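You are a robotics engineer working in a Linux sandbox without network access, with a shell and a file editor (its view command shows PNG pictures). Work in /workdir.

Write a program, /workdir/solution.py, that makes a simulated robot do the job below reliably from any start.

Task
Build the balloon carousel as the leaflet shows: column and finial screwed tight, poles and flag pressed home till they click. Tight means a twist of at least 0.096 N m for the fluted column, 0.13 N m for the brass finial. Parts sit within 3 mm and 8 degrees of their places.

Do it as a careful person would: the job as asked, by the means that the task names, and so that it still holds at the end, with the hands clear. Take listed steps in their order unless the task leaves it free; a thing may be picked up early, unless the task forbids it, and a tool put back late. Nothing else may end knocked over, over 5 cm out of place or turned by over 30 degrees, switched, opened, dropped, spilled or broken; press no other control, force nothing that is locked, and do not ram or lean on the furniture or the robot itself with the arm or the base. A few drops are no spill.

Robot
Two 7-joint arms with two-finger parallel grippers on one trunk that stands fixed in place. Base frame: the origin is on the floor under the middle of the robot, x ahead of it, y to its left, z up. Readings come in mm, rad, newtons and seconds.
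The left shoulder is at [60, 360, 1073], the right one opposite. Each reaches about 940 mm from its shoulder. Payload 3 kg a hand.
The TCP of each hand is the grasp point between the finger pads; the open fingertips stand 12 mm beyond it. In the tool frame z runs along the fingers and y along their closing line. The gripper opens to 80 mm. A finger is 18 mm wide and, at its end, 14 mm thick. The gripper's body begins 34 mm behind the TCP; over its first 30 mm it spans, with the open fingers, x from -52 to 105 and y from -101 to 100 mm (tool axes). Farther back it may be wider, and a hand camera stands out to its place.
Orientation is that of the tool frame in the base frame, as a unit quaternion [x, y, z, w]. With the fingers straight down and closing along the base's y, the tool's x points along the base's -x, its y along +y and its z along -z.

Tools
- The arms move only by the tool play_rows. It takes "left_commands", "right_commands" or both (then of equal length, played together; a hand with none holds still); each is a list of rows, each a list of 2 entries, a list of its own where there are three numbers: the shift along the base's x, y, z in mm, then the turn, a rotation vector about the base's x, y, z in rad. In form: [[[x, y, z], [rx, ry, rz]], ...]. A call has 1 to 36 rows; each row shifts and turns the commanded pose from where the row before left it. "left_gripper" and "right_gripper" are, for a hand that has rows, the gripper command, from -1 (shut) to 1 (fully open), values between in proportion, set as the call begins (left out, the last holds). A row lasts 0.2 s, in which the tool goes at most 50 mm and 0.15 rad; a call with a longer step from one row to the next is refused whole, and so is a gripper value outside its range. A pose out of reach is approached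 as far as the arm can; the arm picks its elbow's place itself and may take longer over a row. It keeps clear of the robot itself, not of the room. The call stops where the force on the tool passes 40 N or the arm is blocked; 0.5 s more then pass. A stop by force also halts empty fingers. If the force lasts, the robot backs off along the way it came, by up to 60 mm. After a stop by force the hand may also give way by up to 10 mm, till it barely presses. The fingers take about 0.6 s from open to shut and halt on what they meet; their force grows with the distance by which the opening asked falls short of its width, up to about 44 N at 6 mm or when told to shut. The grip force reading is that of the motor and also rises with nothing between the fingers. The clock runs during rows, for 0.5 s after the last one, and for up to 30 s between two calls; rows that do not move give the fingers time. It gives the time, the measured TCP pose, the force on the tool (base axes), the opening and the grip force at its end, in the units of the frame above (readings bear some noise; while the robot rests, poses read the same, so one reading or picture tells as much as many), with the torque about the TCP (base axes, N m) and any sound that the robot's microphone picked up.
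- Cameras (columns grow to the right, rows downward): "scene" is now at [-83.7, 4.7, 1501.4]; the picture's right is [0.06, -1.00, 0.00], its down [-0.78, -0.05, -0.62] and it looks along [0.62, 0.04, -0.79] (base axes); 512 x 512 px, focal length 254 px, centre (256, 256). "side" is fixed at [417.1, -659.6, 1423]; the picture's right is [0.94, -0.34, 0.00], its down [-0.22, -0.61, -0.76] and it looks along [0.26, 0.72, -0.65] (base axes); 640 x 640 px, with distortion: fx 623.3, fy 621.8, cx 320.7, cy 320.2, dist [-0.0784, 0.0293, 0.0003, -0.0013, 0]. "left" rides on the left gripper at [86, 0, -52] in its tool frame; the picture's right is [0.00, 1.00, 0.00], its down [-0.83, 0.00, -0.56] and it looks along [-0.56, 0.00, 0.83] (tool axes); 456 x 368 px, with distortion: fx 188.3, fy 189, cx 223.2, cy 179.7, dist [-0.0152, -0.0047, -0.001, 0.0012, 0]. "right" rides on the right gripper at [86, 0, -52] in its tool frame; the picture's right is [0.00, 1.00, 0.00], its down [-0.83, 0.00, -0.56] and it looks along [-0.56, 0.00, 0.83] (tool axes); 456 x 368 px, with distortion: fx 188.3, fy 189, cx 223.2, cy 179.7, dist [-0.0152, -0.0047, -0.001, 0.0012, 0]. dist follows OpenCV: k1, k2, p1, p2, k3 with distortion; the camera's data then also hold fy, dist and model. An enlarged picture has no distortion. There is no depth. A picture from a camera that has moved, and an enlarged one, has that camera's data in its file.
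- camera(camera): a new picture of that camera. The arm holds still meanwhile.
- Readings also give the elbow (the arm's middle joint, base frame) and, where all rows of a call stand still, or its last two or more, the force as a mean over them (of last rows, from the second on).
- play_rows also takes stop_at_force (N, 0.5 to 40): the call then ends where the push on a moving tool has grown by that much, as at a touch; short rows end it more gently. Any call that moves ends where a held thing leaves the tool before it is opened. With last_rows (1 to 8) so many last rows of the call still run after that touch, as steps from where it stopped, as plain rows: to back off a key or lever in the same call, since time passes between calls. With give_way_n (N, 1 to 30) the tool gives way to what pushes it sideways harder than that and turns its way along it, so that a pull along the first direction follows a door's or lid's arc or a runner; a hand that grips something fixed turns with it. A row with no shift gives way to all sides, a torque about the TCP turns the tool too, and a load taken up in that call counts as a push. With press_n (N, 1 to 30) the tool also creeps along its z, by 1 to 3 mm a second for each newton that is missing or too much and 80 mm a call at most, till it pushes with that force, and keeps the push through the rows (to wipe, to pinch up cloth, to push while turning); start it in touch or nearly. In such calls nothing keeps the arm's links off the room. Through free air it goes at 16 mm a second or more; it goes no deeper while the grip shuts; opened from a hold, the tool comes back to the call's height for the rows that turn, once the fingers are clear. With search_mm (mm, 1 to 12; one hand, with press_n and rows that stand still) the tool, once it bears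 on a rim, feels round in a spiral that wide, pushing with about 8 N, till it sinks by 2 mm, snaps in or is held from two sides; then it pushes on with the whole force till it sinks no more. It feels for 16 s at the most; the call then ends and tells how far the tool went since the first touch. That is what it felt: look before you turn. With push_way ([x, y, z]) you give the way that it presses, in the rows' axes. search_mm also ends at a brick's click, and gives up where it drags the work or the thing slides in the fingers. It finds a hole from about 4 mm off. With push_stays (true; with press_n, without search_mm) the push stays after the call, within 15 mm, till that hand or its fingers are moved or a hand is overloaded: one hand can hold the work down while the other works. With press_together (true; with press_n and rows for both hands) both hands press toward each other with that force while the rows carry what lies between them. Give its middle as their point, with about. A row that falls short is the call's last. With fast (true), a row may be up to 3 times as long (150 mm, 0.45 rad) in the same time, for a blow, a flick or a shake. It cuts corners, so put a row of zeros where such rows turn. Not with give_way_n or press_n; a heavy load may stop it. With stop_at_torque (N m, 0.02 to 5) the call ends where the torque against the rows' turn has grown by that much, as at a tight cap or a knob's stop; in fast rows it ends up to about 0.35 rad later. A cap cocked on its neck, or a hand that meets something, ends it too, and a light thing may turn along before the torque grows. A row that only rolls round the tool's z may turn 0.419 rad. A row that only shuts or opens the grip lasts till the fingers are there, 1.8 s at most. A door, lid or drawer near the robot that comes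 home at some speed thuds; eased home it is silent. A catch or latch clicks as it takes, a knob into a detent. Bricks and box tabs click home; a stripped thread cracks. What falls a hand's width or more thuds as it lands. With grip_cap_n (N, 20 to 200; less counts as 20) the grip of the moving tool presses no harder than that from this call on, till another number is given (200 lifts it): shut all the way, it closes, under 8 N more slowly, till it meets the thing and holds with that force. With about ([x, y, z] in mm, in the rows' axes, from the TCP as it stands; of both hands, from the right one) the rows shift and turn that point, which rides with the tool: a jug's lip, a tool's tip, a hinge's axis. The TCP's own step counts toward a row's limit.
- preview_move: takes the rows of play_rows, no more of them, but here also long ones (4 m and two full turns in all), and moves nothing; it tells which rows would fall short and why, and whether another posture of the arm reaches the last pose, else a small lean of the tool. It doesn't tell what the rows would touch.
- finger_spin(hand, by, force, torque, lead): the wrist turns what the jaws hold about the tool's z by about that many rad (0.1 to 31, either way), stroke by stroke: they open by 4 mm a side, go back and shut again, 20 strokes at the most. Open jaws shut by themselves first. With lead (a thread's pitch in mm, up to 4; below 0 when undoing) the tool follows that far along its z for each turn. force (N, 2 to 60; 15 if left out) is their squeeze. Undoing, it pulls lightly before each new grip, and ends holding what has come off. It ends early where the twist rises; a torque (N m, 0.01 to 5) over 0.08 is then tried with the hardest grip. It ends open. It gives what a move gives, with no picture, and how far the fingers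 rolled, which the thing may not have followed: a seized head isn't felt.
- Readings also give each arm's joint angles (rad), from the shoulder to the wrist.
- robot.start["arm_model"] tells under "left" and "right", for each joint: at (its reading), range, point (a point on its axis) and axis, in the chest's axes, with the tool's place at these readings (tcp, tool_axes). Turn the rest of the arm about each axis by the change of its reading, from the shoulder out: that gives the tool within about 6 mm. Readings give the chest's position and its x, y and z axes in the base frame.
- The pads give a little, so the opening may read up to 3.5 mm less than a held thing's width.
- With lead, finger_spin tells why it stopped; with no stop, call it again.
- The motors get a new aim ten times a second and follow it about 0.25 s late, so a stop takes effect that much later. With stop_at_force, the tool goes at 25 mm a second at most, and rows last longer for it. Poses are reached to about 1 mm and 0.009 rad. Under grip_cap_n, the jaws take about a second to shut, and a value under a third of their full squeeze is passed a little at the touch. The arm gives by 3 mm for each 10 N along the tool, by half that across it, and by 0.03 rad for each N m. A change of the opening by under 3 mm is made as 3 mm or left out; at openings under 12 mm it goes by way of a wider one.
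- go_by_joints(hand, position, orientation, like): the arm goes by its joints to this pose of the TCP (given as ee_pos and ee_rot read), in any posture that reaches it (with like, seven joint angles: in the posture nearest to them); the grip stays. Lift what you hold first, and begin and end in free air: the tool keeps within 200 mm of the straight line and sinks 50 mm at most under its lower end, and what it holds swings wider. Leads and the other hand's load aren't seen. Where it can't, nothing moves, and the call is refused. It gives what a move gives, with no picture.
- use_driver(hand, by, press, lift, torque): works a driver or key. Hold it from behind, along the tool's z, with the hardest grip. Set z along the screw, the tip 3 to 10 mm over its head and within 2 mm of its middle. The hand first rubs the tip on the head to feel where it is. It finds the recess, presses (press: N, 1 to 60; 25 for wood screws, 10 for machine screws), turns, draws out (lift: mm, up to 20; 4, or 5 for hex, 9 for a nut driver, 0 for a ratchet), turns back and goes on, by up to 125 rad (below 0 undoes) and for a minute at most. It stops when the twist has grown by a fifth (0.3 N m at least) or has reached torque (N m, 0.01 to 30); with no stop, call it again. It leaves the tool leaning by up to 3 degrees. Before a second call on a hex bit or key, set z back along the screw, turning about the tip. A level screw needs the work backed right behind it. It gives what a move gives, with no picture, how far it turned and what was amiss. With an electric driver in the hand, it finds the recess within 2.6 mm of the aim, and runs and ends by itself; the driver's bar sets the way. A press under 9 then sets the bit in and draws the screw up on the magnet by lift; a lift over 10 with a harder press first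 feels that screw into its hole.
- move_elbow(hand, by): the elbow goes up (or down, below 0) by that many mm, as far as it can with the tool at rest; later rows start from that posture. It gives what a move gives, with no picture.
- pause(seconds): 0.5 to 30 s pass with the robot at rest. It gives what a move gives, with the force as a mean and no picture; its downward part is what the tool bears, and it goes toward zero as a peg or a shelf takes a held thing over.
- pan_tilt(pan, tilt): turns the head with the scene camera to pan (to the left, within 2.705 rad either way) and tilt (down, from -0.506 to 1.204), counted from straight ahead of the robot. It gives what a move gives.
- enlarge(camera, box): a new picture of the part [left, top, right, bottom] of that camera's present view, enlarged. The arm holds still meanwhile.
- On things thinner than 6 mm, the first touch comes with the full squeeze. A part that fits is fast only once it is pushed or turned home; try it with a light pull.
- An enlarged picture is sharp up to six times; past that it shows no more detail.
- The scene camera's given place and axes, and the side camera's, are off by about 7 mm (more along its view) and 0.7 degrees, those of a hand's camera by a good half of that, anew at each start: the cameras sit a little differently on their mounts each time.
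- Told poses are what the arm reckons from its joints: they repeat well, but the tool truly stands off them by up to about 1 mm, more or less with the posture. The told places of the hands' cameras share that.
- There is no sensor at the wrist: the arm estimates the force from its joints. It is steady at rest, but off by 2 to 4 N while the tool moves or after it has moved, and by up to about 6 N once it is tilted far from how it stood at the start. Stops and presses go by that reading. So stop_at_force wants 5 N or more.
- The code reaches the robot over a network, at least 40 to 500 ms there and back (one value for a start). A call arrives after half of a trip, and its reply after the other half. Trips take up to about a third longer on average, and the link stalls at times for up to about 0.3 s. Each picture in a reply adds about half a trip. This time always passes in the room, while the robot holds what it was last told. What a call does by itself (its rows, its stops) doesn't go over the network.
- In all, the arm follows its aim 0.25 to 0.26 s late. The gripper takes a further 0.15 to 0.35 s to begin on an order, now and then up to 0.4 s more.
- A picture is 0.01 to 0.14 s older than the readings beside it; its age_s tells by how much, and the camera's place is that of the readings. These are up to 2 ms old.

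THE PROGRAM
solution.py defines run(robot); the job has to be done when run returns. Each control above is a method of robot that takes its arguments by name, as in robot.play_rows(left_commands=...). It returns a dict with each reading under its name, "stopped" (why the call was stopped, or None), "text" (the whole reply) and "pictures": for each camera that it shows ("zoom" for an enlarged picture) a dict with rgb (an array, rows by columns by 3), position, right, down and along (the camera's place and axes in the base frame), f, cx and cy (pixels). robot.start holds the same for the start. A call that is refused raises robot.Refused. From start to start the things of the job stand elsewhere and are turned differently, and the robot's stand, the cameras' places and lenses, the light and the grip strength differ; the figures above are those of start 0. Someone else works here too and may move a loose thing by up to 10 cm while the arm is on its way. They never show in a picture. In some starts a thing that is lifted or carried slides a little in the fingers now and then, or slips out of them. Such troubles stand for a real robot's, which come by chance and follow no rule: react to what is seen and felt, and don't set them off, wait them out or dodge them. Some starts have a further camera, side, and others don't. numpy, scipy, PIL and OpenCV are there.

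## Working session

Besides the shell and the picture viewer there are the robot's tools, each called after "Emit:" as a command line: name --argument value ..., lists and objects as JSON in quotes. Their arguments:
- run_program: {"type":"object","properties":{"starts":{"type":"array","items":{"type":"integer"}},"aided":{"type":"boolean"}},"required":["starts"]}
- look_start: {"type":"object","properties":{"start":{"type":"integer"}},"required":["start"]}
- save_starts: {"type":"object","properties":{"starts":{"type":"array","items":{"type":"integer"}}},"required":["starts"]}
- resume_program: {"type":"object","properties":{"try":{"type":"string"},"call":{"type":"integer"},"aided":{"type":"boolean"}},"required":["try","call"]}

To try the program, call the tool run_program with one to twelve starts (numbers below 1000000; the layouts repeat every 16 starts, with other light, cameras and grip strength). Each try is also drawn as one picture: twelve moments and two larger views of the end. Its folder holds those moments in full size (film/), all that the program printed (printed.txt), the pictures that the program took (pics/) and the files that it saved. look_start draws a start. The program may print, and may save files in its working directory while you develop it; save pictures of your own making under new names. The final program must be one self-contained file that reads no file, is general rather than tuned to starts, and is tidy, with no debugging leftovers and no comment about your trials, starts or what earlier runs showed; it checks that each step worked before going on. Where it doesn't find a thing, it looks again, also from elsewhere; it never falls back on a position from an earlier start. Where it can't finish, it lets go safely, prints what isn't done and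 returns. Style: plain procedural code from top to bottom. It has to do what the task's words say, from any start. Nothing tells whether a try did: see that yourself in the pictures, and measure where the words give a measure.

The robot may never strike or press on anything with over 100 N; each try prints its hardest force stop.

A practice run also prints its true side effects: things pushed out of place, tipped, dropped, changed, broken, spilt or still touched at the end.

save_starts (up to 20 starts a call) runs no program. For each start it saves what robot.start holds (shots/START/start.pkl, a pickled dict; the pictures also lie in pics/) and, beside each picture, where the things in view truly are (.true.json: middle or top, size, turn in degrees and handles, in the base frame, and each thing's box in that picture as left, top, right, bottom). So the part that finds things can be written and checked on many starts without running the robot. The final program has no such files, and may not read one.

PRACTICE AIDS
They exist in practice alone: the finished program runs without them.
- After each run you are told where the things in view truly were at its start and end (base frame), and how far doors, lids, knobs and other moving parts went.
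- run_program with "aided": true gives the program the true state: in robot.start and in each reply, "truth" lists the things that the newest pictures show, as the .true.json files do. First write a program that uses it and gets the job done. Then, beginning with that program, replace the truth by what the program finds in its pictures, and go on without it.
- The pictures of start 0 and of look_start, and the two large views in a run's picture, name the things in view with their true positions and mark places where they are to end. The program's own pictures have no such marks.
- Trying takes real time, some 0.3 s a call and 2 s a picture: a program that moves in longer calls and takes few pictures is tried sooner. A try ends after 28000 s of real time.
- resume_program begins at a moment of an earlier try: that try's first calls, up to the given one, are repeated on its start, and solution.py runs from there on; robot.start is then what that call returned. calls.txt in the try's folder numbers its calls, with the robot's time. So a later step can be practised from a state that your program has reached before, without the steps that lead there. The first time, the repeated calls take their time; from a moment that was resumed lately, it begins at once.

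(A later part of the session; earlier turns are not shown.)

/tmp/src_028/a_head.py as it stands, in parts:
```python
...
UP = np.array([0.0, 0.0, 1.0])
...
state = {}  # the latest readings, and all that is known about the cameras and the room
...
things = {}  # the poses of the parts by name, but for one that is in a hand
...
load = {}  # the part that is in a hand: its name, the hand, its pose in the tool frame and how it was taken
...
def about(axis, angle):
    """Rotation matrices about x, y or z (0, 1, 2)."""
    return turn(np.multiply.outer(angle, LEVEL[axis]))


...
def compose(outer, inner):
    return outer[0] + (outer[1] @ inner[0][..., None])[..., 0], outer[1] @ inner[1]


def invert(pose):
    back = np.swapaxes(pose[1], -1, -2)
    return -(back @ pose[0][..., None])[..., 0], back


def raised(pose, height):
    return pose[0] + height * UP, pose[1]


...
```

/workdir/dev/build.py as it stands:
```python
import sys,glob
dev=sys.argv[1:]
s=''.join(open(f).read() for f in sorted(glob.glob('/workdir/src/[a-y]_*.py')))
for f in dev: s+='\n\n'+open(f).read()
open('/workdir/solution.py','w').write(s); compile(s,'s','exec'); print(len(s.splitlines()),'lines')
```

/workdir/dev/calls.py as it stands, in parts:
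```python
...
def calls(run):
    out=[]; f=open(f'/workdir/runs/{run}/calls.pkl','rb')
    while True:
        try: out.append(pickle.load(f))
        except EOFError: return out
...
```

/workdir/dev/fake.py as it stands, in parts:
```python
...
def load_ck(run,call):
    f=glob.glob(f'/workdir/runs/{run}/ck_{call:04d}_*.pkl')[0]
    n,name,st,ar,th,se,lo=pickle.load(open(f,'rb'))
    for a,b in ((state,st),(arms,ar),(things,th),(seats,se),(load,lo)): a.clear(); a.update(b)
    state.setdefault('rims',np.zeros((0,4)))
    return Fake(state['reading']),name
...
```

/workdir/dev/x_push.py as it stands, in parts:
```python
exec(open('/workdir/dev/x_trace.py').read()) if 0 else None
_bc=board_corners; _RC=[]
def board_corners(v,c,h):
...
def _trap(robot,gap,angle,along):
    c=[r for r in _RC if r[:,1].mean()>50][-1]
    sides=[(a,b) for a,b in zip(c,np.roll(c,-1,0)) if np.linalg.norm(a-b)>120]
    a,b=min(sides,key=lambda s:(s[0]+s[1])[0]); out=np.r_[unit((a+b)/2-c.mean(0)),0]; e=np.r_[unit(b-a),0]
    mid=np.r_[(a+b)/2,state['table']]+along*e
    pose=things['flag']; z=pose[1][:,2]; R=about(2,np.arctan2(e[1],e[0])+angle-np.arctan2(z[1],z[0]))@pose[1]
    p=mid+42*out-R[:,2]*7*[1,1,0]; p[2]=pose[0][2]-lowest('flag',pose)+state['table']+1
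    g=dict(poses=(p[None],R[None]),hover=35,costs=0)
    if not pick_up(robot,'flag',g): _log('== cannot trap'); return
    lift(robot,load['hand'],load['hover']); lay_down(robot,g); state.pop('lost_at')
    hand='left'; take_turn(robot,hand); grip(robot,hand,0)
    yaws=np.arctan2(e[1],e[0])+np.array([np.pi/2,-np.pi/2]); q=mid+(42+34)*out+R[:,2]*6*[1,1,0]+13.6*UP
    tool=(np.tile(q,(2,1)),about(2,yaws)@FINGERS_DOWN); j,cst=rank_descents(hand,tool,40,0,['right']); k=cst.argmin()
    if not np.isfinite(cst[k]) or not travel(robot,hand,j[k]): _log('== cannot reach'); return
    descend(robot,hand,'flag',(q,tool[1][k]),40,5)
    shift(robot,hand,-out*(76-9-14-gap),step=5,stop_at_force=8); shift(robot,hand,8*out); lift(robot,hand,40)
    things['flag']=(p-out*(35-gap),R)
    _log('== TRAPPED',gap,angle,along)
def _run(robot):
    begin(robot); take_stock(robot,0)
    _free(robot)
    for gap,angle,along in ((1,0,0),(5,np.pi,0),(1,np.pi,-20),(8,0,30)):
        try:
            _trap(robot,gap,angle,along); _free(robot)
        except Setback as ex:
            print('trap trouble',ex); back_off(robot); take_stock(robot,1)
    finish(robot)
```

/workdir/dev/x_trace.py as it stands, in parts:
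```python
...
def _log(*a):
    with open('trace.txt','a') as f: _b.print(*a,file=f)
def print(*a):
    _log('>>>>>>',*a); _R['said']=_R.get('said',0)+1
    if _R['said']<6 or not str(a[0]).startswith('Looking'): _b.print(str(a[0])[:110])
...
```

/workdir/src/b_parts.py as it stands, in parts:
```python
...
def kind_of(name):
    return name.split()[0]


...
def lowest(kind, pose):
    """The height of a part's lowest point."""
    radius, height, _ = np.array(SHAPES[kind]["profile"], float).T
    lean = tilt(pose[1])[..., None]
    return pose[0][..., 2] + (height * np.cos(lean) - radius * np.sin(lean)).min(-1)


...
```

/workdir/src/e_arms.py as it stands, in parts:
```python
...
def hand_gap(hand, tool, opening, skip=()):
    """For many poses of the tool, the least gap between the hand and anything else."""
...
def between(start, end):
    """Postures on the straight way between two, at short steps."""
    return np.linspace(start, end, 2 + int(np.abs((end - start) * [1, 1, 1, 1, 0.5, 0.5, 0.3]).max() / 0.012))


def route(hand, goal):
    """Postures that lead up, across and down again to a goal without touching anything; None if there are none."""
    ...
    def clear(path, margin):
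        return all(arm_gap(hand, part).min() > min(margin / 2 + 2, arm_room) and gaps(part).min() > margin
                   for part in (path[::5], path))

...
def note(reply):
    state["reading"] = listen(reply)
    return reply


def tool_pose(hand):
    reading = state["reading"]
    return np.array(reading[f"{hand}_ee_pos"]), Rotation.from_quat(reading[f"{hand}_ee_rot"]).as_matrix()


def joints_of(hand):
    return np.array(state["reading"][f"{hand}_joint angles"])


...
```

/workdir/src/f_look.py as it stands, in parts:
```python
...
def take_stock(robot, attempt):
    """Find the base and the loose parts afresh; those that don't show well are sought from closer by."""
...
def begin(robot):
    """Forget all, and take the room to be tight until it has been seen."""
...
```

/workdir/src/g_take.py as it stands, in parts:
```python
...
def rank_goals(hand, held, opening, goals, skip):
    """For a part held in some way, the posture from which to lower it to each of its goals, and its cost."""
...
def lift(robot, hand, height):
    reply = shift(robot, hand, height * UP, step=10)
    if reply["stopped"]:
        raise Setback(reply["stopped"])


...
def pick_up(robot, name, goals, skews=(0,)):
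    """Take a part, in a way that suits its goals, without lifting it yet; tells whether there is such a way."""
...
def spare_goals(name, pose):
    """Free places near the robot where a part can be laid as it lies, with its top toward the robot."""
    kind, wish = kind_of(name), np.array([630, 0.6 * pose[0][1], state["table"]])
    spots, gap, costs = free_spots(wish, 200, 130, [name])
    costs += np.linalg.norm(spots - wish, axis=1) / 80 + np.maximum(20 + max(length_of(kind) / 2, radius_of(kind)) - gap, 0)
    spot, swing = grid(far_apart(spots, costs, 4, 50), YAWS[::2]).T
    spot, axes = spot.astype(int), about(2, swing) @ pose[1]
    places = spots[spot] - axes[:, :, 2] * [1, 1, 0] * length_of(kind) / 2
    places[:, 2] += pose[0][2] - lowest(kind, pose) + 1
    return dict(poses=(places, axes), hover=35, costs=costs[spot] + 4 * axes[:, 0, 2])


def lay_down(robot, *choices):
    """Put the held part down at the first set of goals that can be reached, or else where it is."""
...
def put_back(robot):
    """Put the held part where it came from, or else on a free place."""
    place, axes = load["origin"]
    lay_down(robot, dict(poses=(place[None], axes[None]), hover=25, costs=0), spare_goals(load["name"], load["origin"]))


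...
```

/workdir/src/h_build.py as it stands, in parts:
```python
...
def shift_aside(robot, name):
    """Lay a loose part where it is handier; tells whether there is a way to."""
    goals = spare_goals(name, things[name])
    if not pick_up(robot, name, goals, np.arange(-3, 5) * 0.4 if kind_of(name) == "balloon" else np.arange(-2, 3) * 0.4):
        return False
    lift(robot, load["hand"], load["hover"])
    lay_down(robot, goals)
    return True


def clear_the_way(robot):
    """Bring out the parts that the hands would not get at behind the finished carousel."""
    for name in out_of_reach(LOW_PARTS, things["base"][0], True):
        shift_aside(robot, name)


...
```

Emit:
run_program --starts '[11,6,1]' --aided true

```text
start 11: the program ran to its end; ended at 403 s after 235 calls; force stops 0; side effects: none; picture: runs/029_start11/film.png
truly, at the start (base frame, mm): carousel base middle [624.0, 30.0, 747.0], turned -94.0 degrees; little balloon middle [860.0, 56.0, 745.0], turned -12.0 degrees; little balloon middle [680.0, -108.0, 745.0], turned -54.0 degrees; little balloon middle [771.0, -46.0, 745.0], turned -39.0 degrees; little balloon middle [755.0, -127.0, 745.0], turned 163.0 degrees; striped canopy middle [602.0, 178.0, 739.0], turned 179.0 degrees; fluted column middle [774.0, 213.0, 803.0], turned -64.0 degrees; brass pole middle [614.0, -236.0, 788.0], turned -80.0 degrees; brass pole middle [673.0, -225.0, 788.0], turned -80.0 degrees; brass pole middle [732.0, -215.0, 788.0], turned -80.0 degrees; brass pole middle [791.0, -204.0, 788.0], turned -80.0 degrees; brass finial middle [753.0, 405.0, 734.0], turned -35.0 degrees; little flag middle [733.0, 181.0, 726.0], turned -10.0 degrees; peg board middle [750.0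, 262.0, 732.0], turned -64.0 degrees; straw hat brim middle [650.0, -480.0, 729.0], turned -78.0 degrees; hat block middle [720.0, -680.0, 749.0], turned -90.0 degrees
truly, at the end (base frame, mm): carousel base middle [624.0, 30.0, 747.0], turned -94.0 degrees; little balloon middle [860.0, 56.0, 745.0], turned -12.0 degrees; little balloon middle [680.0, -108.0, 745.0], turned -54.0 degrees; little balloon middle [771.0, -46.0, 745.0], turned -39.0 degrees; little balloon middle [755.0, -127.0, 745.0], turned 163.0 degrees; striped canopy middle [602.0, 178.0, 739.0], turned 179.0 degrees; fluted column middle [774.0, 213.0, 803.0], turned -64.0 degrees; brass pole middle [614.0, -236.0, 788.0], turned -80.0 degrees; brass pole middle [673.0, -225.0, 788.0], turned -80.0 degrees; brass pole middle [732.0, -215.0, 788.0], turned -80.0 degrees; brass pole middle [791.0, -204.0, 788.0], turned -80.0 degrees; brass finial middle [753.0, 405.0, 734.0], turned -35.0 degrees; little flag middle [733.0, 181.0, 726.0], turned -10.0 degrees
real 523 cpu 152

start 6: the program ran to its end; ended at 310 s after 179 calls; force stops 0; side effects: none; picture: runs/029_start6/film.png
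truly, at the start (base frame, mm): carousel base middle [650.0, 38.0, 747.0], turned 84.0 degrees; little balloon middle [611.0, -308.0, 745.0], turned 87.0 degrees; little balloon middle [789.0, -157.0, 745.0], turned 80.0 degrees; little balloon middle [711.0, -122.0, 745.0], turned -28.0 degrees; little balloon middle [620.0, -75.0, 745.0], turned 144.0 degrees; striped canopy middle [699.0, 271.0, 739.0], turned 91.0 degrees; fluted column middle [825.0, 133.0, 803.0], turned -91.0 degrees; brass pole middle [639.0, -222.0, 788.0], turned -81.0 degrees; brass pole middle [698.0, -212.0, 788.0], turned -81.0 degrees; brass pole middle [757.0, -203.0, 788.0], turned -81.0 degrees; brass pole middle [816.0, -193.0, 788.0], turned -81.0 degrees; brass finial middle [568.0, 240.0, 734.0], turned -88.0 degrees; little flag middle [795.0, 279.0, 725.0], turned -77.0 degrees; carousel parts board middle [733.0, -239.0, 738.0], turned -81.0 degrees; peg board middle [826.0, 188.0, 732.0], turned -91.0 degrees; straw hat brim middle [650.0, -480.0, 729.0], turned -78.0 degrees
truly, at the end (base frame, mm): carousel base middle [650.0, 38.0, 747.0], turned 84.0 degrees; little balloon middle [611.0, -308.0, 745.0], turned 87.0 degrees; little balloon middle [789.0, -157.0, 745.0], turned 80.0 degrees; little balloon middle [711.0, -122.0, 745.0], turned -28.0 degrees; little balloon middle [620.0, -75.0, 745.0], turned 144.0 degrees; striped canopy middle [699.0, 271.0, 739.0], turned 91.0 degrees; fluted column middle [825.0, 133.0, 803.0], turned -91.0 degrees; brass pole middle [639.0, -222.0, 788.0], turned -81.0 degrees; brass pole middle [698.0, -212.0, 788.0], turned -81.0 degrees; brass pole middle [757.0, -203.0, 788.0], turned -81.0 degrees; brass pole middle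 [816.0, -193.0, 788.0], turned -81.0 degrees; brass finial middle [568.0, 240.0, 734.0], turned -88.0 degrees; little flag middle [780.0, 321.0, 726.0], turned 176.0 degrees
real 372 cpu 79

start 1: the program ran to its end; ended at 506 s after 245 calls; force stops 0; side effects: none; picture: runs/029_start1/film.png
truly, at the start (base frame, mm): carousel base middle [808.0, 82.0, 747.0], turned -2.0 degrees; little balloon middle [863.0, -84.0, 745.0], turned -3.0 degrees; little balloon middle [537.0, -3.0, 745.0], turned 125.0 degrees; little balloon middle [636.0, -94.0, 745.0], turned -64.0 degrees; little balloon middle [837.0, -305.0, 745.0], turned 149.0 degrees; striped canopy middle [687.0, 260.0, 739.0], turned 2.0 degrees; fluted column middle [800.0, 215.0, 803.0], turned -90.0 degrees; brass pole middle [620.0, -163.0, 788.0], turned -90.0 degrees; brass pole middle [680.0, -163.0, 788.0], turned -90.0 degrees; brass pole middle [740.0, -162.0, 788.0], turned -90.0 degrees; brass pole middle [800.0, -162.0, 788.0], turned -90.0 degrees; brass finial middle [689.0, 103.0, 734.0], turned -54.0 degrees; little flag middle [849.0, 270.0, 726.0], turned -120.0 degrees; carousel parts board middle [710.0, -194.0, 738.0], turned -90.0 degrees; peg board middle [800.0, 270.0, 732.0], turned -90.0 degrees; hat band middle [795.0, -430.0, 726.0], turned -90.0 degrees
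truly, at the end (base frame, mm): carousel base middle [808.0, 82.0, 747.0], turned -2.0 degrees; little balloon middle [863.0, -84.0, 745.0], turned -3.0 degrees; little balloon middle [537.0, -3.0, 745.0], turned 125.0 degrees; little balloon middle [636.0, -94.0, 745.0], turned -64.0 degrees; little balloon middle [837.0, -305.0, 745.0], turned 149.0 degrees; striped canopy middle [687.0, 260.0, 739.0], turned 2.0 degrees; fluted column middle [800.0, 215.0, 803.0], turned -90.0 degrees; brass pole middle [620.0, -163.0, 788.0], turned -90.0 degrees; brass pole middle [680.0, -163.0, 788.0], turned -90.0 degrees; brass pole middle [740.0, -162.0, 788.0], turned -90.0 degrees; brass pole middle [800.0, -162.0, 788.0], turned -90.0 degrees; brass finial middle [689.0, 103.0, 734.0], turned -54.0 degrees; little flag middle [849.0, 270.0, 726.0], turned -120.0 degrees
real 592 cpu 160
```

```bash
cd /workdir; grep -v "search" runs/029_start6/trace.txt | grep -v "^      " | cut -c1-200 | head -70; grep "==" runs/029_start11/trace.txt | head -20
```

```text
    18   28  find_base [16]  -> None 
    53   52  calibrate [26] left  -> <[650.5  37.6 718.9] h-141 t0.0> 
    53   52  calibrate [26] right  -> <[650.8  39.2 718.9] h-141 t0.0> 
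    53   52 take_stock 0  -> None 
    95   60  locate [2] flag  -> 0.77 <[811.2 288.  725.9] h-77 t91.0>
    95   60 look_closely flag  -> None 
== skew plan False
    95   60 push_out flag  -> False 
== NO PUSH
   102   64  locate [2] flag  -> 0.17 <[811.1 288.  726. ] h-77 t91.3>
   102   64 look_closely flag  -> None 
== skew plan False
   102   64 push_out flag  -> False 
== NO PUSH
   110   68  locate [2] flag  -> 0.40 <[811.4 288.2 725.8] h-77 t91.1>
   110   68 look_closely flag  -> None 
== skew plan False
   110   68 push_out flag  -> False 
== NO PUSH
   118   72  locate [2] flag  -> 0.68 <[811.4 287.9 725.7] h-77 t91.8>
   118   72 look_closely flag  -> None 
== skew plan False
   118   72 push_out flag  -> False 
== NO PUSH
   126   76  locate [2] flag  -> 0.96 <[811.3 288.1 726. ] h-77 t90.9>
   126   76 look_closely flag  -> None 
== skew plan False
   126   76 push_out flag  -> False 
== NO PUSH
   133   80  locate [2] flag  -> 0.17 <[811.3 288.1 725.8] h-77 t90.8>
   133   80 look_closely flag  -> None 
== skew plan False
   133   80 push_out flag  -> False 
== NO PUSH
== NOT FREE
   133   80 pick_up flag {..}  -> False {}
== cannot trap
   141   84  locate [2] flag  -> 0.26 <[811.2 288.2 726. ] h-77 t91.3>
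   141   84 look_closely flag  -> None 
== skew plan False
   141   84 push_out flag  -> False 
== NO PUSH
   148   88  locate [2] flag  -> 0.26 <[811.3 288.2 726. ] h-77 t90.8>
   148   88 look_closely flag  -> None 
== skew plan False
   161   93  lower left 43.04  -> 4.74 z [771.8 252.  732.2] F [-0.1, 0.7, 0.5] op 0.0 clicked False
   168   97 push_out flag  -> True 
   172  101  locate [2] flag  -> 24.42 <[852.6 345.3 727.9] h-82 t101.1>
   172  101 look_closely flag  -> None 
== FREE after 2
   177  104  locate [1] flag  -> 0.71 <[853.  345.3 727.4] h-82 t100.2>
   184  107  lower left 43.50  -> 4.90 z [841.  344.  733.9] F [0.5, 1.1, 2.1] op 27.0 clicked False
   186  109 pick_up flag {..}  -> True left w 12.5 slant 88 <[-10.1   0.    9.7] h-90 t91.5>
   191  111  carry {..}  -> 0 
   194  112  lower left 37.45 6  -> 0.55 z [756.1 193.3 734.4] F [0.0, 2.4, 2.1] op 12.5 clicked False
   197  114 lay_down {..}  -> None 
   210  121 lower left 44.75  -> 4.85 z [721.1 195.  732.3] F [0.0, 1.8, 1.4] op 0.0 clicked False
== TRAPPED 5 3.141592653589793 0
   224  130  locate [2] flag  -> 9.69 <[788.6 186.1 727.2] h-163 t100.2>
   224  130 look_closely flag  -> None 
== skew plan False
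   243  140  lower left 43.19  -> 4.69 z [779.  161.7 734.7] F [-1.2, 0.9, 2.2] op 0.0 clicked False
   249  144 push_out flag  -> True 
   258  151  locate [2] flag  -> 15.55 <[785.4 232.9 727.7] h-178 t100.5>
   258  151 look_closely flag  -> None 
== skew plan False
   276  160  lower left 42.95  -> 4.45 z [780.1 215.5 732.1] F [0.5, 0.6, 2.0] op 0.0 clicked False
   282  164 push_out flag  -> True 
   287  168  locate [2] flag  -> 18.74 <[786.1 301.9 727.3] h176 t100.3>
   287  168 look_closely flag  -> None 
== skew plan False
== NO PUSH
== skew plan False
== NO PUSH
== skew plan False
== NO PUSH
== skew plan False
== NO PUSH
== skew plan False
== NO PUSH
== skew plan False
== NO PUSH
== NOT FREE
== cannot trap
== skew plan False
== NO PUSH
== skew plan False
== NO PUSH
== skew plan False
== NO PUSH
```

```bash
cd /workdir; grep -v "search" runs/029_start6/trace.txt | grep -v "^      " | cut -c1-200 | tail -12; 
cat > dev/x_resume.py <<'E'
def _resume(robot,run,call):
    import glob
    n,name,st,ar,th,se,lo=_p.load(open(glob.glob(f'/workdir/runs/{run}/ck_{call:04d}_*.pkl')[0],'rb'))
    for a,b in ((state,st),(arms,ar),(things,th),(seats,se),(load,lo)): a.clear(); a.update(b)
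    state.setdefault('rims',np.zeros((0,4))); note(robot.pause(seconds=0.5))
    return name
E
python3 - <<'E'
s=open('/workdir/dev/x_push.py').read()
s=s.replace("    begin(robot); take_stock(robot,0)\n","    _resume(robot,*(('028_start75',498) if robot.start['time']>950 else ('028_start70',424))); take_stock(robot,1)\n").replace("exec(open('/workdir/dev/x_trace.py').read()) if 0 else None\n","")
open('/workdir/dev/x_push.py','w').write(s)
E
python3 dev/build.py dev/x_trace.py dev/x_resume.py dev/x_push.py; grep "^424 " runs/028_start70/calls.txt
```

```text
   287  168 pick_up flag {..}  -> False {}
== cannot trap
   295  172  locate [2] flag  -> 0.57 <[785.8 301.8 727.8] h176 t101.0>
   295  172 look_closely flag  -> None 
== FREE after 0
   295  172 pick_up flag {..}  -> False {}
== cannot trap
   302  176  locate [2] flag  -> 0.77 <[786.2 301.5 727.1] h177 t100.9>
   302  176 look_closely flag  -> None 
== FREE after 0
   310  179 finish   -> None 
>>>>>> real 372 cpu 79
2324 lines
424 883.6 s enlarge
```

Emit:
resume_program --try "028_start75" --call 498 --aided true

```text
start 75: the program ran to its end; ended at 1425 s after 291 calls; force stops 0; side effects: none; picture: runs/030_start75/film.png
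truly, at the start (base frame, mm): carousel base middle [624.0, 30.0, 747.0], turned -94.0 degrees; little balloon middle [860.0, 56.0, 745.0], turned -12.0 degrees; little balloon middle [680.0, -108.0, 745.0], turned -54.0 degrees; little balloon middle [771.0, -46.0, 745.0], turned -39.0 degrees; little balloon middle [755.0, -127.0, 745.0], turned 163.0 degrees; striped canopy middle [602.0, 178.0, 739.0], turned 179.0 degrees; fluted column middle [774.0, 213.0, 803.0], turned -64.0 degrees; brass pole middle [614.0, -236.0, 788.0], turned -80.0 degrees; brass pole middle [673.0, -225.0, 788.0], turned -80.0 degrees; brass pole middle [732.0, -215.0, 788.0], turned -80.0 degrees; brass pole middle [791.0, -204.0, 788.0], turned -80.0 degrees; brass finial middle [753.0, 405.0, 734.0], turned -35.0 degrees; little flag middle [733.0, 181.0, 726.0], turned -10.0 degrees; carousel parts board middle [708.0, -252.0, 738.0], turned -80.0 degrees; straw hat brim middle [650.0, -480.0, 729.0], turned -78.0 degrees; peg board middle [750.0, 262.0, 732.0], turned -64.0 degrees
truly, at the end (base frame, mm): carousel base middle [603.0, -39.0, 747.0], turned -94.0 degrees; little balloon middle [637.0, -9.0, 805.0], turned -85.0 degrees; little balloon middle [634.0, -74.0, 805.0], turned -82.0 degrees; little balloon middle [573.0, -5.0, 805.0], turned -30.0 degrees; little balloon middle [568.0, -69.0, 805.0], turned -97.0 degrees; striped canopy middle [602.0, -39.0, 873.0], turned 175.0 degrees; fluted column middle [603.0, -39.0, 832.0], turned -88.0 degrees; brass pole middle [568.0, -70.0, 812.0], turned 157.0 degrees; brass pole middle [573.0, -5.0, 812.0], turned -22.0 degrees; brass pole middle [638.0, -9.0, 812.0], turned -35.0 degrees; brass pole middle [633.0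, -74.0, 812.0], turned 175.0 degrees; brass finial middle [603.0, -39.0, 906.0], turned -125.0 degrees; little flag middle [653.0, 229.0, 725.0], turned -167.0 degrees
Looking again
Looking again
Looking again
trap trouble
real 1498 cpu 65
```

```bash
cd /workdir; grep -v "^      " runs/030_start75/trace.txt | cut -c1-200 | head -150
```

```text
   996   28   base_turn [3] 3.14  -> 1.60 
   996   28  find_base [16]  -> None 
   996   28  search [16] flag arr(353045, 3)  -> (<[729.  199.6 727. ] h-9 t99.9>,0.58) 
   996   28 take_stock 1  -> None 
  1009   33  locate [2] flag  -> 0.61 <[728.4 199.8 727.1] h-10 t100.3>
  1009   33 look_closely flag  -> None 
== skew plan False
  1026   39  lower left 43.42  -> 5.02 z [714.8 215.8 732.2] F [0.5, 0.5, 1.6] op 0.0 clicked False
  1034   43 push_out flag  -> True 
  1040   47   search [2] flag arr(9261, 3)  -> (<[758.5 142.1 726.5] h31 t91.9>,0.70) 
  1040   47  locate [2] flag  -> 36.61 <[758.5 142.1 726.5] h31 t91.9>
  1040   47 look_closely flag  -> None 
== FREE after 1
  1047   50  locate [1] flag  -> 1.32 <[759.2 142.  725.4] h30 t89.9>
  1058   56  lower left 42.67  -> 4.77 z [765.7 131.1 733.5] F [-0.4, -0.8, 1.3] op 27.0 clicked False
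  1060   58 pick_up flag {..}  -> True left w 12.6 slant -79 <[10.8  0.  11.6] h93 t101.4>
  1061   59  carry {..}  -> None 
  1066   60  lower left 39.10 6  -> 0.40 z [765.3 131.2 734.2] F [0.6, 0.1, 2.5] op 12.6 clicked False
  1068   62 lay_down {..}  -> None 
  1082   68 lower left 44.72  -> 5.12 z [658.1 210.8 732.3] F [-0.1, -0.3, 2.0] op 0.0 clicked False
== TRAPPED 1 0 0
  1094   76   search [2] flag arr(9261, 3)  -> (None,0.00) 
  1094   76  locate [2] flag  -> ! <[713.5 252.7 726.9] h26 t91.9>
  1094   76 look_closely flag  -> ! 
>>>>>> Looking again the flag is not where it was
  1100   79 back_off   -> None 
  1126  107   base_turn [3] 3.14  -> 0.02 
  1126  107  find_base [16]  -> None 
  1126  107  search [16] flag arr(353045, 3)  -> (<[759.7 141.4 725.4] h29 t90.0>,0.48) 
  1126  107 take_stock 1  -> None 
  1147  112  locate [2] flag  -> 0.71 <[759.2 141.8 725.7] h29 t91.0>
  1147  112 look_closely flag  -> None 
== FREE after 1
  1153  115  locate [1] flag  -> 0.64 <[759.6 141.6 725.7] h29 t92.0>
  1164  121  lower left 43.04  -> 4.84 z [765.8 131.6 735. ] F [1.0, 1.7, 2.8] op 26.5 clicked False
  1166  123 pick_up flag {..}  -> True left w 12.6 slant 126 <[-15.8   0.1   1.6] h-95 t54.1>
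  1167  124  carry {..}  -> None 
  1171  125  lower left 38.94 6  -> 0.64 z [765.5 131.3 735.6] F [1.5, 1.1, 4.2] op 12.6 clicked False
  1174  127 lay_down {..}  -> None 
  1189  134 lower left 45.02  -> 5.12 z [652.2 223.  732.3] F [0.5, 1.0, 1.4] op 0.0 clicked False
== TRAPPED 5 3.141592653589793 0
  1201  142   search [2] flag arr(9261, 3)  -> (None,0.00) 
  1201  142  locate [2] flag  -> ! <[715.9 238.6 726.7] h-154 t91.0>
  1201  142 look_closely flag  -> ! 
>>>>>> Looking again the flag is not where it was
  1206  145 back_off   -> None 
  1233  173   base_turn [3] 3.14  -> 0.04 
  1233  173  find_base [16]  -> None 
  1233  173  search [16] flag arr(353045, 3)  -> (<[760.9 141.2 725.5] h27 t89.6>,0.47) 
  1233  173 take_stock 1  -> None 
  1255  178  locate [2] flag  -> 0.99 <[760.2 141.7 725.6] h27 t90.6>
  1255  178 look_closely flag  -> None 
== FREE after 1
  1261  181  locate [1] flag  -> 1.07 <[760.4 141.1 725.7] h27 t92.1>
  1271  187  lower left 43.24  -> 4.74 z [766.3 130.1 734.9] F [-1.0, 3.9, 3.9] op 26.5 clicked False
  1273  189 pick_up flag {..}  -> True left w 12.6 slant 127 <[-15.9   0.    1.7] h-94 t53.4>
  1275  190  carry {..}  -> None 
  1279  191  lower left 38.53 6  -> 0.43 z [765.8 130.  735.7] F [1.3, 2.3, 2.5] op 12.6 clicked False
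  1282  193 lay_down {..}  -> None 
  1296  200 lower left 44.62  -> 5.02 z [643.3 240.9 732.2] F [-0.1, 0.2, 1.2] op 0.0 clicked False
== TRAPPED 1 3.141592653589793 -20
  1308  208   search [2] flag arr(9261, 3)  -> (None,0.00) 
  1308  208  locate [2] flag  -> ! <[710.7 258.3 726.6] h-154 t90.6>
  1308  208 look_closely flag  -> ! 
>>>>>> Looking again the flag is not where it was
  1314  211 back_off   -> None 
  1338  239   base_turn [3] 3.14  -> 0.04 
  1338  239  find_base [16]  -> None 
  1338  239  search [16] flag arr(353045, 3)  -> (<[760.6 140.7 725.1] h27 t88.1>,0.47) 
  1338  239 take_stock 1  -> None 
  1360  244  locate [2] flag  -> 1.88 <[760.  141.2 725.7] h28 t91.5>
  1360  244 look_closely flag  -> None 
== FREE after 1
  1366  247  locate [1] flag  -> 0.93 <[760.3 140.8 725.4] h27 t89.9>
  1377  253  lower left 43.12  -> 5.02 z [766.7 131.  732.2] F [0.5, 1.2, 1.4] op 26.5 clicked False
  1379  255 pick_up flag {..}  -> True left w 12.8 slant -90 <[11.7  0.1  7.9] h90 t90.1>
  1383  257  carry {..}  -> ! 
  1383  257 lay_down {..}  -> ! 
>>>>>> trap trouble stopped (left hand): the held thing left the tool; the commanded pose is now the measured one
  1388  261 back_off   -> None 
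  1416  289   base_turn [3] 3.14  -> 0.04 
  1416  289  find_base [16]  -> None 
  1416  289  search [16] flag arr(353045, 3)  -> (<[662.9 212.7 725.5] h-168 t90.0>,0.61) 
  1416  289 take_stock 1  -> None 
  1425  291 finish   -> None 
>>>>>> real 1498 cpu 65
```

```bash
cd /workdir; ls runs/030_start75; python3 dev/calls.py 030_start75 56 62 | cut -c1-200; cat > /tmp/a.py <<'E'
exec(open('/workdir/dev/fake.py').read())
run='030_start75'
r,name=load_ck(run,76)
C={c['n']:c for c in calls(run) if 'out' in c}
things['flag']=(np.array([759.2,142,725.4]),None)
state['reading']=C[58]['out']; T=tool_pose('left')
r2,_=None,None
import pickle
th=pickle.load(open(glob.glob(f'/workdir/runs/{run}/ck_0142_*')[0],'rb'))[4]
z=about(2,np.radians(30))
F=np.stack([z[:,0],UP,np.cross(z[:,0],UP)],1)
pose=(np.array([759.2,142,725.4]),F); print(F)
things.pop('flag')
load.update(name='flag',hand='left',pose=compose(invert(T),pose),opening=27)
state['reading']=C[59]['out']; print(joints_of('left'),load['pose'])
goal=(np.array([[690,245,726.9]]),(about(2,np.radians(-4))@F)[None])
g=dict(poses=goal,hover=35,costs=0)
j,c=rank_goals('left',load['pose'],27,g,[]); print(j,c)
print(route('left',j[0]))
E
python3 /tmp/a.py
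```

```text
calls.pkl
calls.txt
ck_0076_setback.pkl
ck_0142_setback.pkl
ck_0208_setback.pkl
ck_0257_setback.pkl
ck_0291_end.pkl
film
film.png
pics
printed.txt
solution.py
trace.txt
56 play_ l 3x [ 0.   0.  -4.8] [0. 0. 0.] {'stop_at_force': 8} -> [765.7, 131.1, 733.5] F [-0.4, -0.8, 1.3] Tz 0.07 op 27.0 stopped in row 3 (left hand): the force on the tool changed by as much
57 play_ l 1x [0.  0.  1.5] [0. 0. 0.] {} -> [766.1, 131.1, 734.8] F [-0.5, 0.3, -0.1] Tz 0.11 op 27.0 
58 play_ l 1x [0. 0. 0.] [0. 0. 0.] {'left_gripper': -1.0, 'grip_cap_n': 200} -> [766.0, 131.1, 734.7] F [-0.6, 0.1, 0.0] Tz 0.11 op 12.6 
59 play_ l 4x [ 0.  0. 38.] [0. 0. 0.] {} -> [765.2, 130.9, 772.9] F [-0.4, -0.5, 0.4] Tz 0.04 op 12.6 
60 play_ l 17x [  0.    0.  -39.1] [0. 0. 0.] {'stop_at_force': 6} -> [765.3, 131.2, 734.2] F [0.6, 0.1, 2.5] Tz 0.21 op 12.6 
61 play_ l 1x [0. 0. 0.] [0. 0. 0.] {'left_gripper': -0.33} -> [765.2, 131.1, 733.7] F [1.2, 0.0, 1.1] Tz 0.21 op 26.5 
62 play_ l 4x [ 0.  0. 38.] [0. 0. 0.] {} -> [765.4, 130.8, 771.9] F [0.2, 0.0, -0.1] Tz 0.02 op 26.5 
[[ 0.87  0.    0.5 ]
 [ 0.5   0.   -0.87]
 [ 0.    1.    0.  ]]
[ 0.33  1.12  0.03  1.04 -0.17  1.14 -0.62] (array([10.78, -0.37, 11.63]), array([[-0.01,  0.2 , -0.98],
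       [ 1.  ,  0.  , -0.01],
       [-0.  , -0.98, -0.2 ]]))
[[ 0.22  0.79  0.    1.67 -0.21  0.81 -0.73]] [1.54]
[array([ 0.33,  1.12,  0.03,  1.04, -0.17,  1.14, -0.62]), array([ 0.33,  1.12,  0.03,  1.04, -0.17,  1.14, -0.62]), array([ 0.22,  0.79,  0.  ,  1.67, -0.21,  0.81, -0.73]), array([ 0.22,  0.79,  0.  ,  1.67, -0.21,  0.81, -0.73])]
```

```bash
cd /workdir; cat >> /tmp/a.py <<'E'
goal=(np.array([[683,238,726.9]]),(about(2,np.radians(-4))@F)[None])
for h in range(-20,40,10):
  goal=(np.array([[683,238,726.9]]),(about(2,np.radians(h))@F)[None])
  g=dict(poses=goal,hover=35,costs=0)
  j,c=rank_goals('left',load['pose'],27,g,[]); tool=compose(goal,invert(load['pose'])); print(h,j,c,hand_gap('left',tool,27),tool[0], np.isfinite(c[0]) and bool(route('left',j[0])))
print(state['table'],state['levels'])
E
python3 /tmp/a.py | tail -7
```

```text
-20 [[ 0.24  0.76  0.    1.75 -0.27  0.73 -0.94]] [0.75] [8.17] [[685.66 225.43 736.2 ]] True
-10 [[ 0.24  0.77  0.    1.72 -0.23  0.78 -0.8 ]] [0.75] [8.17] [[687.8  226.08 736.2 ]] True
0 [[ 0.23  0.79  0.    1.69 -0.2   0.82 -0.66]] [0.74] [8.17] [[689.8 227.1 736.2]] True
10 [[ 0.23  0.8   0.    1.66 -0.16  0.85 -0.53]] [0.75] [8.17] [[691.59 228.45 736.2 ]] True
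20 [[ 0.22  0.81  0.    1.63 -0.12  0.88 -0.39]] [0.87] [6.88] [[693.12 230.08 736.2 ]] True
30 [[ 0.21  0.82  0.    1.62 -0.08  0.9  -0.25]] [0.97] [6.05] [[694.34 231.96 736.2 ]] True
718.5773426046961 {'left': np.float64(718.5773426046961), 'right': np.float64(719.7115248680368)}
```

```bash
cd /workdir; cat > /tmp/e.py <<'E'
import sys; sys.path.insert(0,'/workdir/dev'); from ed import Ed
with Ed('src/g_take.py') as e:
    e.rep("places[:, 2] += pose[0][2] - lowest(kind, pose) + 1\n    return dict(poses=(places, axes), hover=35,","places[:, 2] += pose[0][2] - lowest(kind, pose) + 5\n    return dict(poses=(places, axes), hover=30,")
    e.rep('''    place, axes = load["origin"]
    lay_down(robot, dict(poses=(place[None], axes[None]), hover=25, costs=0), spare_goals(load["name"], load["origin"]))''','''    place, axes = raised(load["origin"], 4)
    origin = dict(poses=(place[None], axes[None]), hover=25, costs=0)
    lay_down(robot, origin, spare_goals(load["name"], load["origin"]))''')
with Ed('src/h_build.py') as e:
    e.between('''    goals = spare_goals(name, things[name])''','def clear_the_way','''    skews = np.arange(-3, 5) * 0.4 if kind_of(name) == "balloon" else np.arange(-2, 3) * 0.4
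    if not pick_up(robot, name, spare_goals(name, things[name]), skews):
        return False
    lift(robot, load["hand"], load["hover"])
    lay_down(robot, spare_goals(name, load["origin"]))
    return True


''')
with Ed('dev/x_push.py') as e:
    e.between("    pose=things['flag']; z=","    hand='left'","""    def goal(pose):
        z=pose[1][:,2]; R=about(2,np.arctan2(e[1],e[0])+angle-np.arctan2(z[1],z[0]))@pose[1]
        p=mid+42*out-R[:,2]*7*[1,1,0]; p[2]=pose[0][2]-lowest('flag',pose)+state['table']+5
        return p,R,dict(poses=(p[None],R[None]),hover=30,costs=0)
    if not pick_up(robot,'flag',goal(things['flag'])[2]): _log('== cannot trap'); return
    p,R,g=goal(load['origin']); p=p-5*UP
    lift(robot,load['hand'],load['hover']); lay_down(robot,g); state.pop('lost_at')
""")
E
python3 /tmp/e.py; python3 dev/build.py dev/x_trace.py dev/x_resume.py dev/x_push.py
```

```text
2327 lines
```

Emit:
resume_program --try "028_start75" --call 498 --aided true

```text
start 75: the program ran to its end; ended at 1533 s after 318 calls; force stops 0; side effects: none; picture: runs/031_start75/film.png
truly, at the start (base frame, mm): carousel base middle [624.0, 30.0, 747.0], turned -94.0 degrees; little balloon middle [860.0, 56.0, 745.0], turned -12.0 degrees; little balloon middle [680.0, -108.0, 745.0], turned -54.0 degrees; little balloon middle [771.0, -46.0, 745.0], turned -39.0 degrees; little balloon middle [755.0, -127.0, 745.0], turned 163.0 degrees; striped canopy middle [602.0, 178.0, 739.0], turned 179.0 degrees; fluted column middle [774.0, 213.0, 803.0], turned -64.0 degrees; brass pole middle [614.0, -236.0, 788.0], turned -80.0 degrees; brass pole middle [673.0, -225.0, 788.0], turned -80.0 degrees; brass pole middle [732.0, -215.0,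 788.0], turned -80.0 degrees; brass pole middle [791.0, -204.0, 788.0], turned -80.0 degrees; brass finial middle [753.0, 405.0, 734.0], turned -35.0 degrees; little flag middle [733.0, 181.0, 726.0], turned -10.0 degrees; carousel parts board middle [708.0, -252.0, 738.0], turned -80.0 degrees; straw hat brim middle [650.0, -480.0, 729.0], turned -78.0 degrees; peg board middle [750.0, 262.0, 732.0], turned -64.0 degrees
truly, at the end (base frame, mm): carousel base middle [603.0, -39.0, 747.0], turned -94.0 degrees; little balloon middle [634.0, -74.0, 805.0], turned -82.0 degrees; little balloon middle [573.0, -5.0, 805.0], turned -30.0 degrees; little balloon middle [568.0, -69.0, 805.0], turned -97.0 degrees; striped canopy middle [602.0, -39.0, 873.0], turned 175.0 degrees; fluted column middle [603.0, -39.0, 832.0], turned -88.0 degrees; brass pole middle [568.0, -70.0, 812.0], turned 157.0 degrees; brass pole middle [573.0, -5.0, 812.0], turned -22.0 degrees; brass pole middle [638.0, -9.0, 812.0], turned -35.0 degrees; brass pole middle [633.0, -74.0, 812.0], turned 175.0 degrees; brass finial middle [603.0, -39.0, 906.0], turned -125.0 degrees; little flag middle [688.0, 394.0, 725.0], turned 152.0 degrees
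trap trouble
real 535 cpu 43
```

```bash
cd /workdir; grep -v "^      " runs/031_start75/trace.txt | grep -v "look_closely\|base_turn\|find_base" | cut -c1-160 | head -150
```

```text
   997   28  search [16] flag arr(353045, 3)  -> (<[728.7 199.5 727.3] h-10 t101.5>,0.60) 
   997   28 take_stock 1  -> None 
  1009   33  locate [2] flag  -> 0.73 <[728.4 199.8 727.2] h-10 t100.5>
== skew plan False
  1025   38  lower left 42.72  -> 5.02 z [715.5 216.3 732.2] F [0.5, 1.1, 1.8] op 0.0 clicked False
  1032   42 push_out flag  -> True 
  1039   46   search [2] flag arr(9261, 3)  -> (<[762.7 136.6 725.9] h-55 t91.8>,0.68) 
  1039   46  locate [2] flag  -> 21.22 <[762.7 136.6 725.9] h-55 t91.8>
== FREE after 1
  1047   49  locate [1] flag  -> 0.90 <[762.8 136.4 725.3] h-56 t89.4>
  1058   55  lower left 43.42  -> 5.02 z [752.3 129.2 732.2] F [-0.5, 1.0, 0.6] op 27.0 clicked False
  1060   57 pick_up flag {..}  -> True left w 12.6 slant -89 <[12.  -0.   7.8] h90 t91.0>
  1064   59  carry {..}  -> 0 
  1068   60  lower left 36.56 6  -> 0.36 z [687.6 228.  732.5] F [2.9, -0.1, 3.2] op 12.6 clicked False
  1071   62 lay_down {..}  -> None 
  1082   67 lower left 45.12  -> 5.02 z [657.7 211.7 732.2] F [-0.4, -0.7, 2.0] op 0.0 clicked False
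== TRAPPED 1 0 0
  1095   75  locate [2] flag  -> 10.09 <[719.  251.8 725.3] h2 t90.4>
== skew plan False
  1109   80  lower left 43.42  -> 4.82 z [696.7 262.8 732. ] F [1.2, -0.5, 1.9] op 0.0 clicked False
  1116   84 push_out flag  -> True 
  1123   88   search [2] flag arr(9261, 3)  -> (<[751.7 198.2 725.7] h-53 t91.6>,0.68) 
  1123   88  locate [2] flag  -> 19.18 <[751.7 198.2 725.7] h-53 t91.6>
== skew plan False
  1142   96  lower left 43.27  -> 4.97 z [720.5 210.6 734.7] F [-0.8, 1.7, 1.5] op 0.0 clicked False
  1148  100 push_out flag  -> True 
  1154  104  locate [2] flag  -> 16.82 <[776.4 149.3 725.9] h-75 t92.0>
== skew plan True
  1171  110  lower left 42.62  -> 5.02 z [795.4 158.6 732.2] F [-0.1, 0.5, 2.8] op 0.0 clicked False
  1178  114 push_out flag  -> True 
  1183  118   search [2] flag arr(9261, 3)  -> (<[717.6 127.  727.6] h-64 t102.1>,0.75) 
  1183  118  locate [2] flag  -> 18.12 <[717.6 127.  727.6] h-64 t102.1>
== FREE after 3
  1187  121  locate [1] flag  -> 0.39 <[717.7 127.1 727.3] h-64 t102.1>
  1197  127  lower left 43.37  -> 4.87 z [707.1 122.2 733.6] F [0.1, -0.3, 1.7] op 27.0 clicked False
  1200  129 pick_up flag {..}  -> True left w 12.6 slant 114 <[-12.3   0.1   5.1] h-91 t66.4>
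  1204  131  carry {..}  -> 0 
  1208  132  lower left 36.31 6  -> 0.01 z [683.9 235.4 733.9] F [0.3, -0.2, 1.1] op 12.6 clicked False
  1211  134 lay_down {..}  -> None 
  1223  140 lower left 45.32  -> 5.32 z [652.3 222.4 732.5] F [0.3, 1.3, 2.5] op 0.0 clicked False
== TRAPPED 5 3.141592653589793 0
  1235  148  locate [2] flag  -> 8.38 <[714.5 243.7 726. ] h-144 t92.4>
== skew plan False
  1246  153  lower left 42.97  -> 5.07 z [715.8 225.1 732.3] F [0.9, 0.3, 2.1] op 0.0 clicked False
  1253  157 push_out flag  -> True 
  1258  161   search [2] flag arr(9261, 3)  -> (<[702.6 264.  725.6] h-174 t90.1>,0.71) 
  1258  161  locate [2] flag  -> 39.59 <[702.6 264.  725.6] h-174 t90.1>
== skew plan False
  1274  166  lower left 43.69  -> 4.99 z [707.9 245.9 732.2] F [-0.3, -0.8, 1.7] op 0.0 clicked False
  1281  170 push_out flag  -> True 
  1288  174   search [2] flag arr(9261, 3)  -> (<[692.4 295.4 727.7] h-166 t101.2>,0.74) 
  1288  174  locate [2] flag  -> 26.35 <[692.4 295.4 727.7] h-166 t101.2>
== skew plan False
  1301  180  lower left 42.90  -> 4.70 z [691.7 273.4 732.2] F [0.1, 0.4, 1.3] op 0.0 clicked False
  1308  184 push_out flag  -> True 
  1315  189   search [2] flag arr(9261, 3)  -> (<[678.  334.1 727.3] h170 t100.6>,0.71) 
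  1315  189  locate [2] flag  -> 26.11 <[678.  334.1 727.3] h170 t100.6>
== skew plan True
  1331  196  lower left 43.04  -> 4.94 z [705.6 358.3 732.2] F [0.3, -0.4, 2.5] op 0.0 clicked False
  1338  200 push_out flag  -> True 
  1343  204  locate [2] flag  -> 19.07 <[616.6 309.5 725.9] h163 t94.4>
== FREE after 4
  1348  207  locate [1] flag  -> 1.55 <[616.7 309.7 725.5] h163 t91.3>
  1358  212  lower left 42.57  -> 4.97 z [620.5 320.5 734.7] F [-1.1, 0.8, 1.3] op 27.0 clicked False
  1360  214 pick_up flag {..}  -> True left w 12.6 slant 114 <[-15.2  -0.1   5.2] h-94 t65.8>
  1363  216  carry {..}  -> 0 
  1367  217  lower left 36.22 6  -> -0.08 z [675.3 254.1 735.4] F [0.3, 0.6, 2.8] op 12.6 clicked False
  1370  219 lay_down {..}  -> None 
  1381  224 lower left 45.12  -> 5.02 z [643.3 240.8 732.2] F [0.9, 1.2, 2.5] op 0.0 clicked False
== TRAPPED 1 3.141592653589793 -20
  1393  232  locate [2] flag  -> 10.59 <[710.2 265.7 725.9] h-134 t92.5>
== skew plan False
  1408  237  lower left 42.82  -> 4.82 z [708.5 243.  732. ] F [0.6, 0.4, 1.9] op 0.0 clicked False
  1416  241 push_out flag  -> True 
  1423  245   search [2] flag arr(9261, 3)  -> (<[693.2 288.8 726. ] h-170 t90.8>,0.69) 
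  1423  245  locate [2] flag  -> 37.63 <[693.2 288.8 726. ] h-170 t90.8>
== skew plan False
  1435  251  lower left 43.15  -> 4.65 z [696.1 270.  732.2] F [0.4, 1.8, 2.5] op 0.0 clicked False
  1442  255 push_out flag  -> True 
  1448  259   search [2] flag arr(9261, 3)  -> (<[678.  318.9 725.4] h151 t89.2>,0.74) 
  1448  259  locate [2] flag  -> 34.86 <[678.  318.9 725.4] h151 t89.2>
== skew plan False
  1461  265  lower left 42.98  -> 4.98 z [668.6 302.9 732.2] F [0.6, 1.4, 2.0] op 0.0 clicked False
  1468  269 push_out flag  -> True 
  1474  274   search [2] flag arr(9261, 3)  -> (<[693.6 376.  725.5] h162 t90.3>,0.72) 
  1474  274  locate [2] flag  -> 17.40 <[693.6 376.  725.5] h162 t90.3>
== FREE after 3
  1479  277  locate [1] flag  -> 0.68 <[693.1 376.4 725.3] h162 t89.5>
  1488  281  lower left 42.82  -> 5.32 z [697.4 387.7 732.5] F [-0.3, 0.3, 2.1] op 27.0 clicked False
  1490  283 pick_up flag {..}  -> True left w 12.8 slant -90 <[11.6  0.   8.1] h90 t90.3>
>>>>>> trap trouble stopped in row 4 (left hand): the held thing left the tool; the commanded pose is now the measured one
  1497  288 back_off   -> None 
  1525  316  search [16] flag arr(353045, 3)  -> (<[688.4 379.6 719.8] h162 t11.7>,0.68) 
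  1525  316 take_stock 1  -> None 
  1533  318 finish   -> None 
>>>>>> real 535 cpu 43
```

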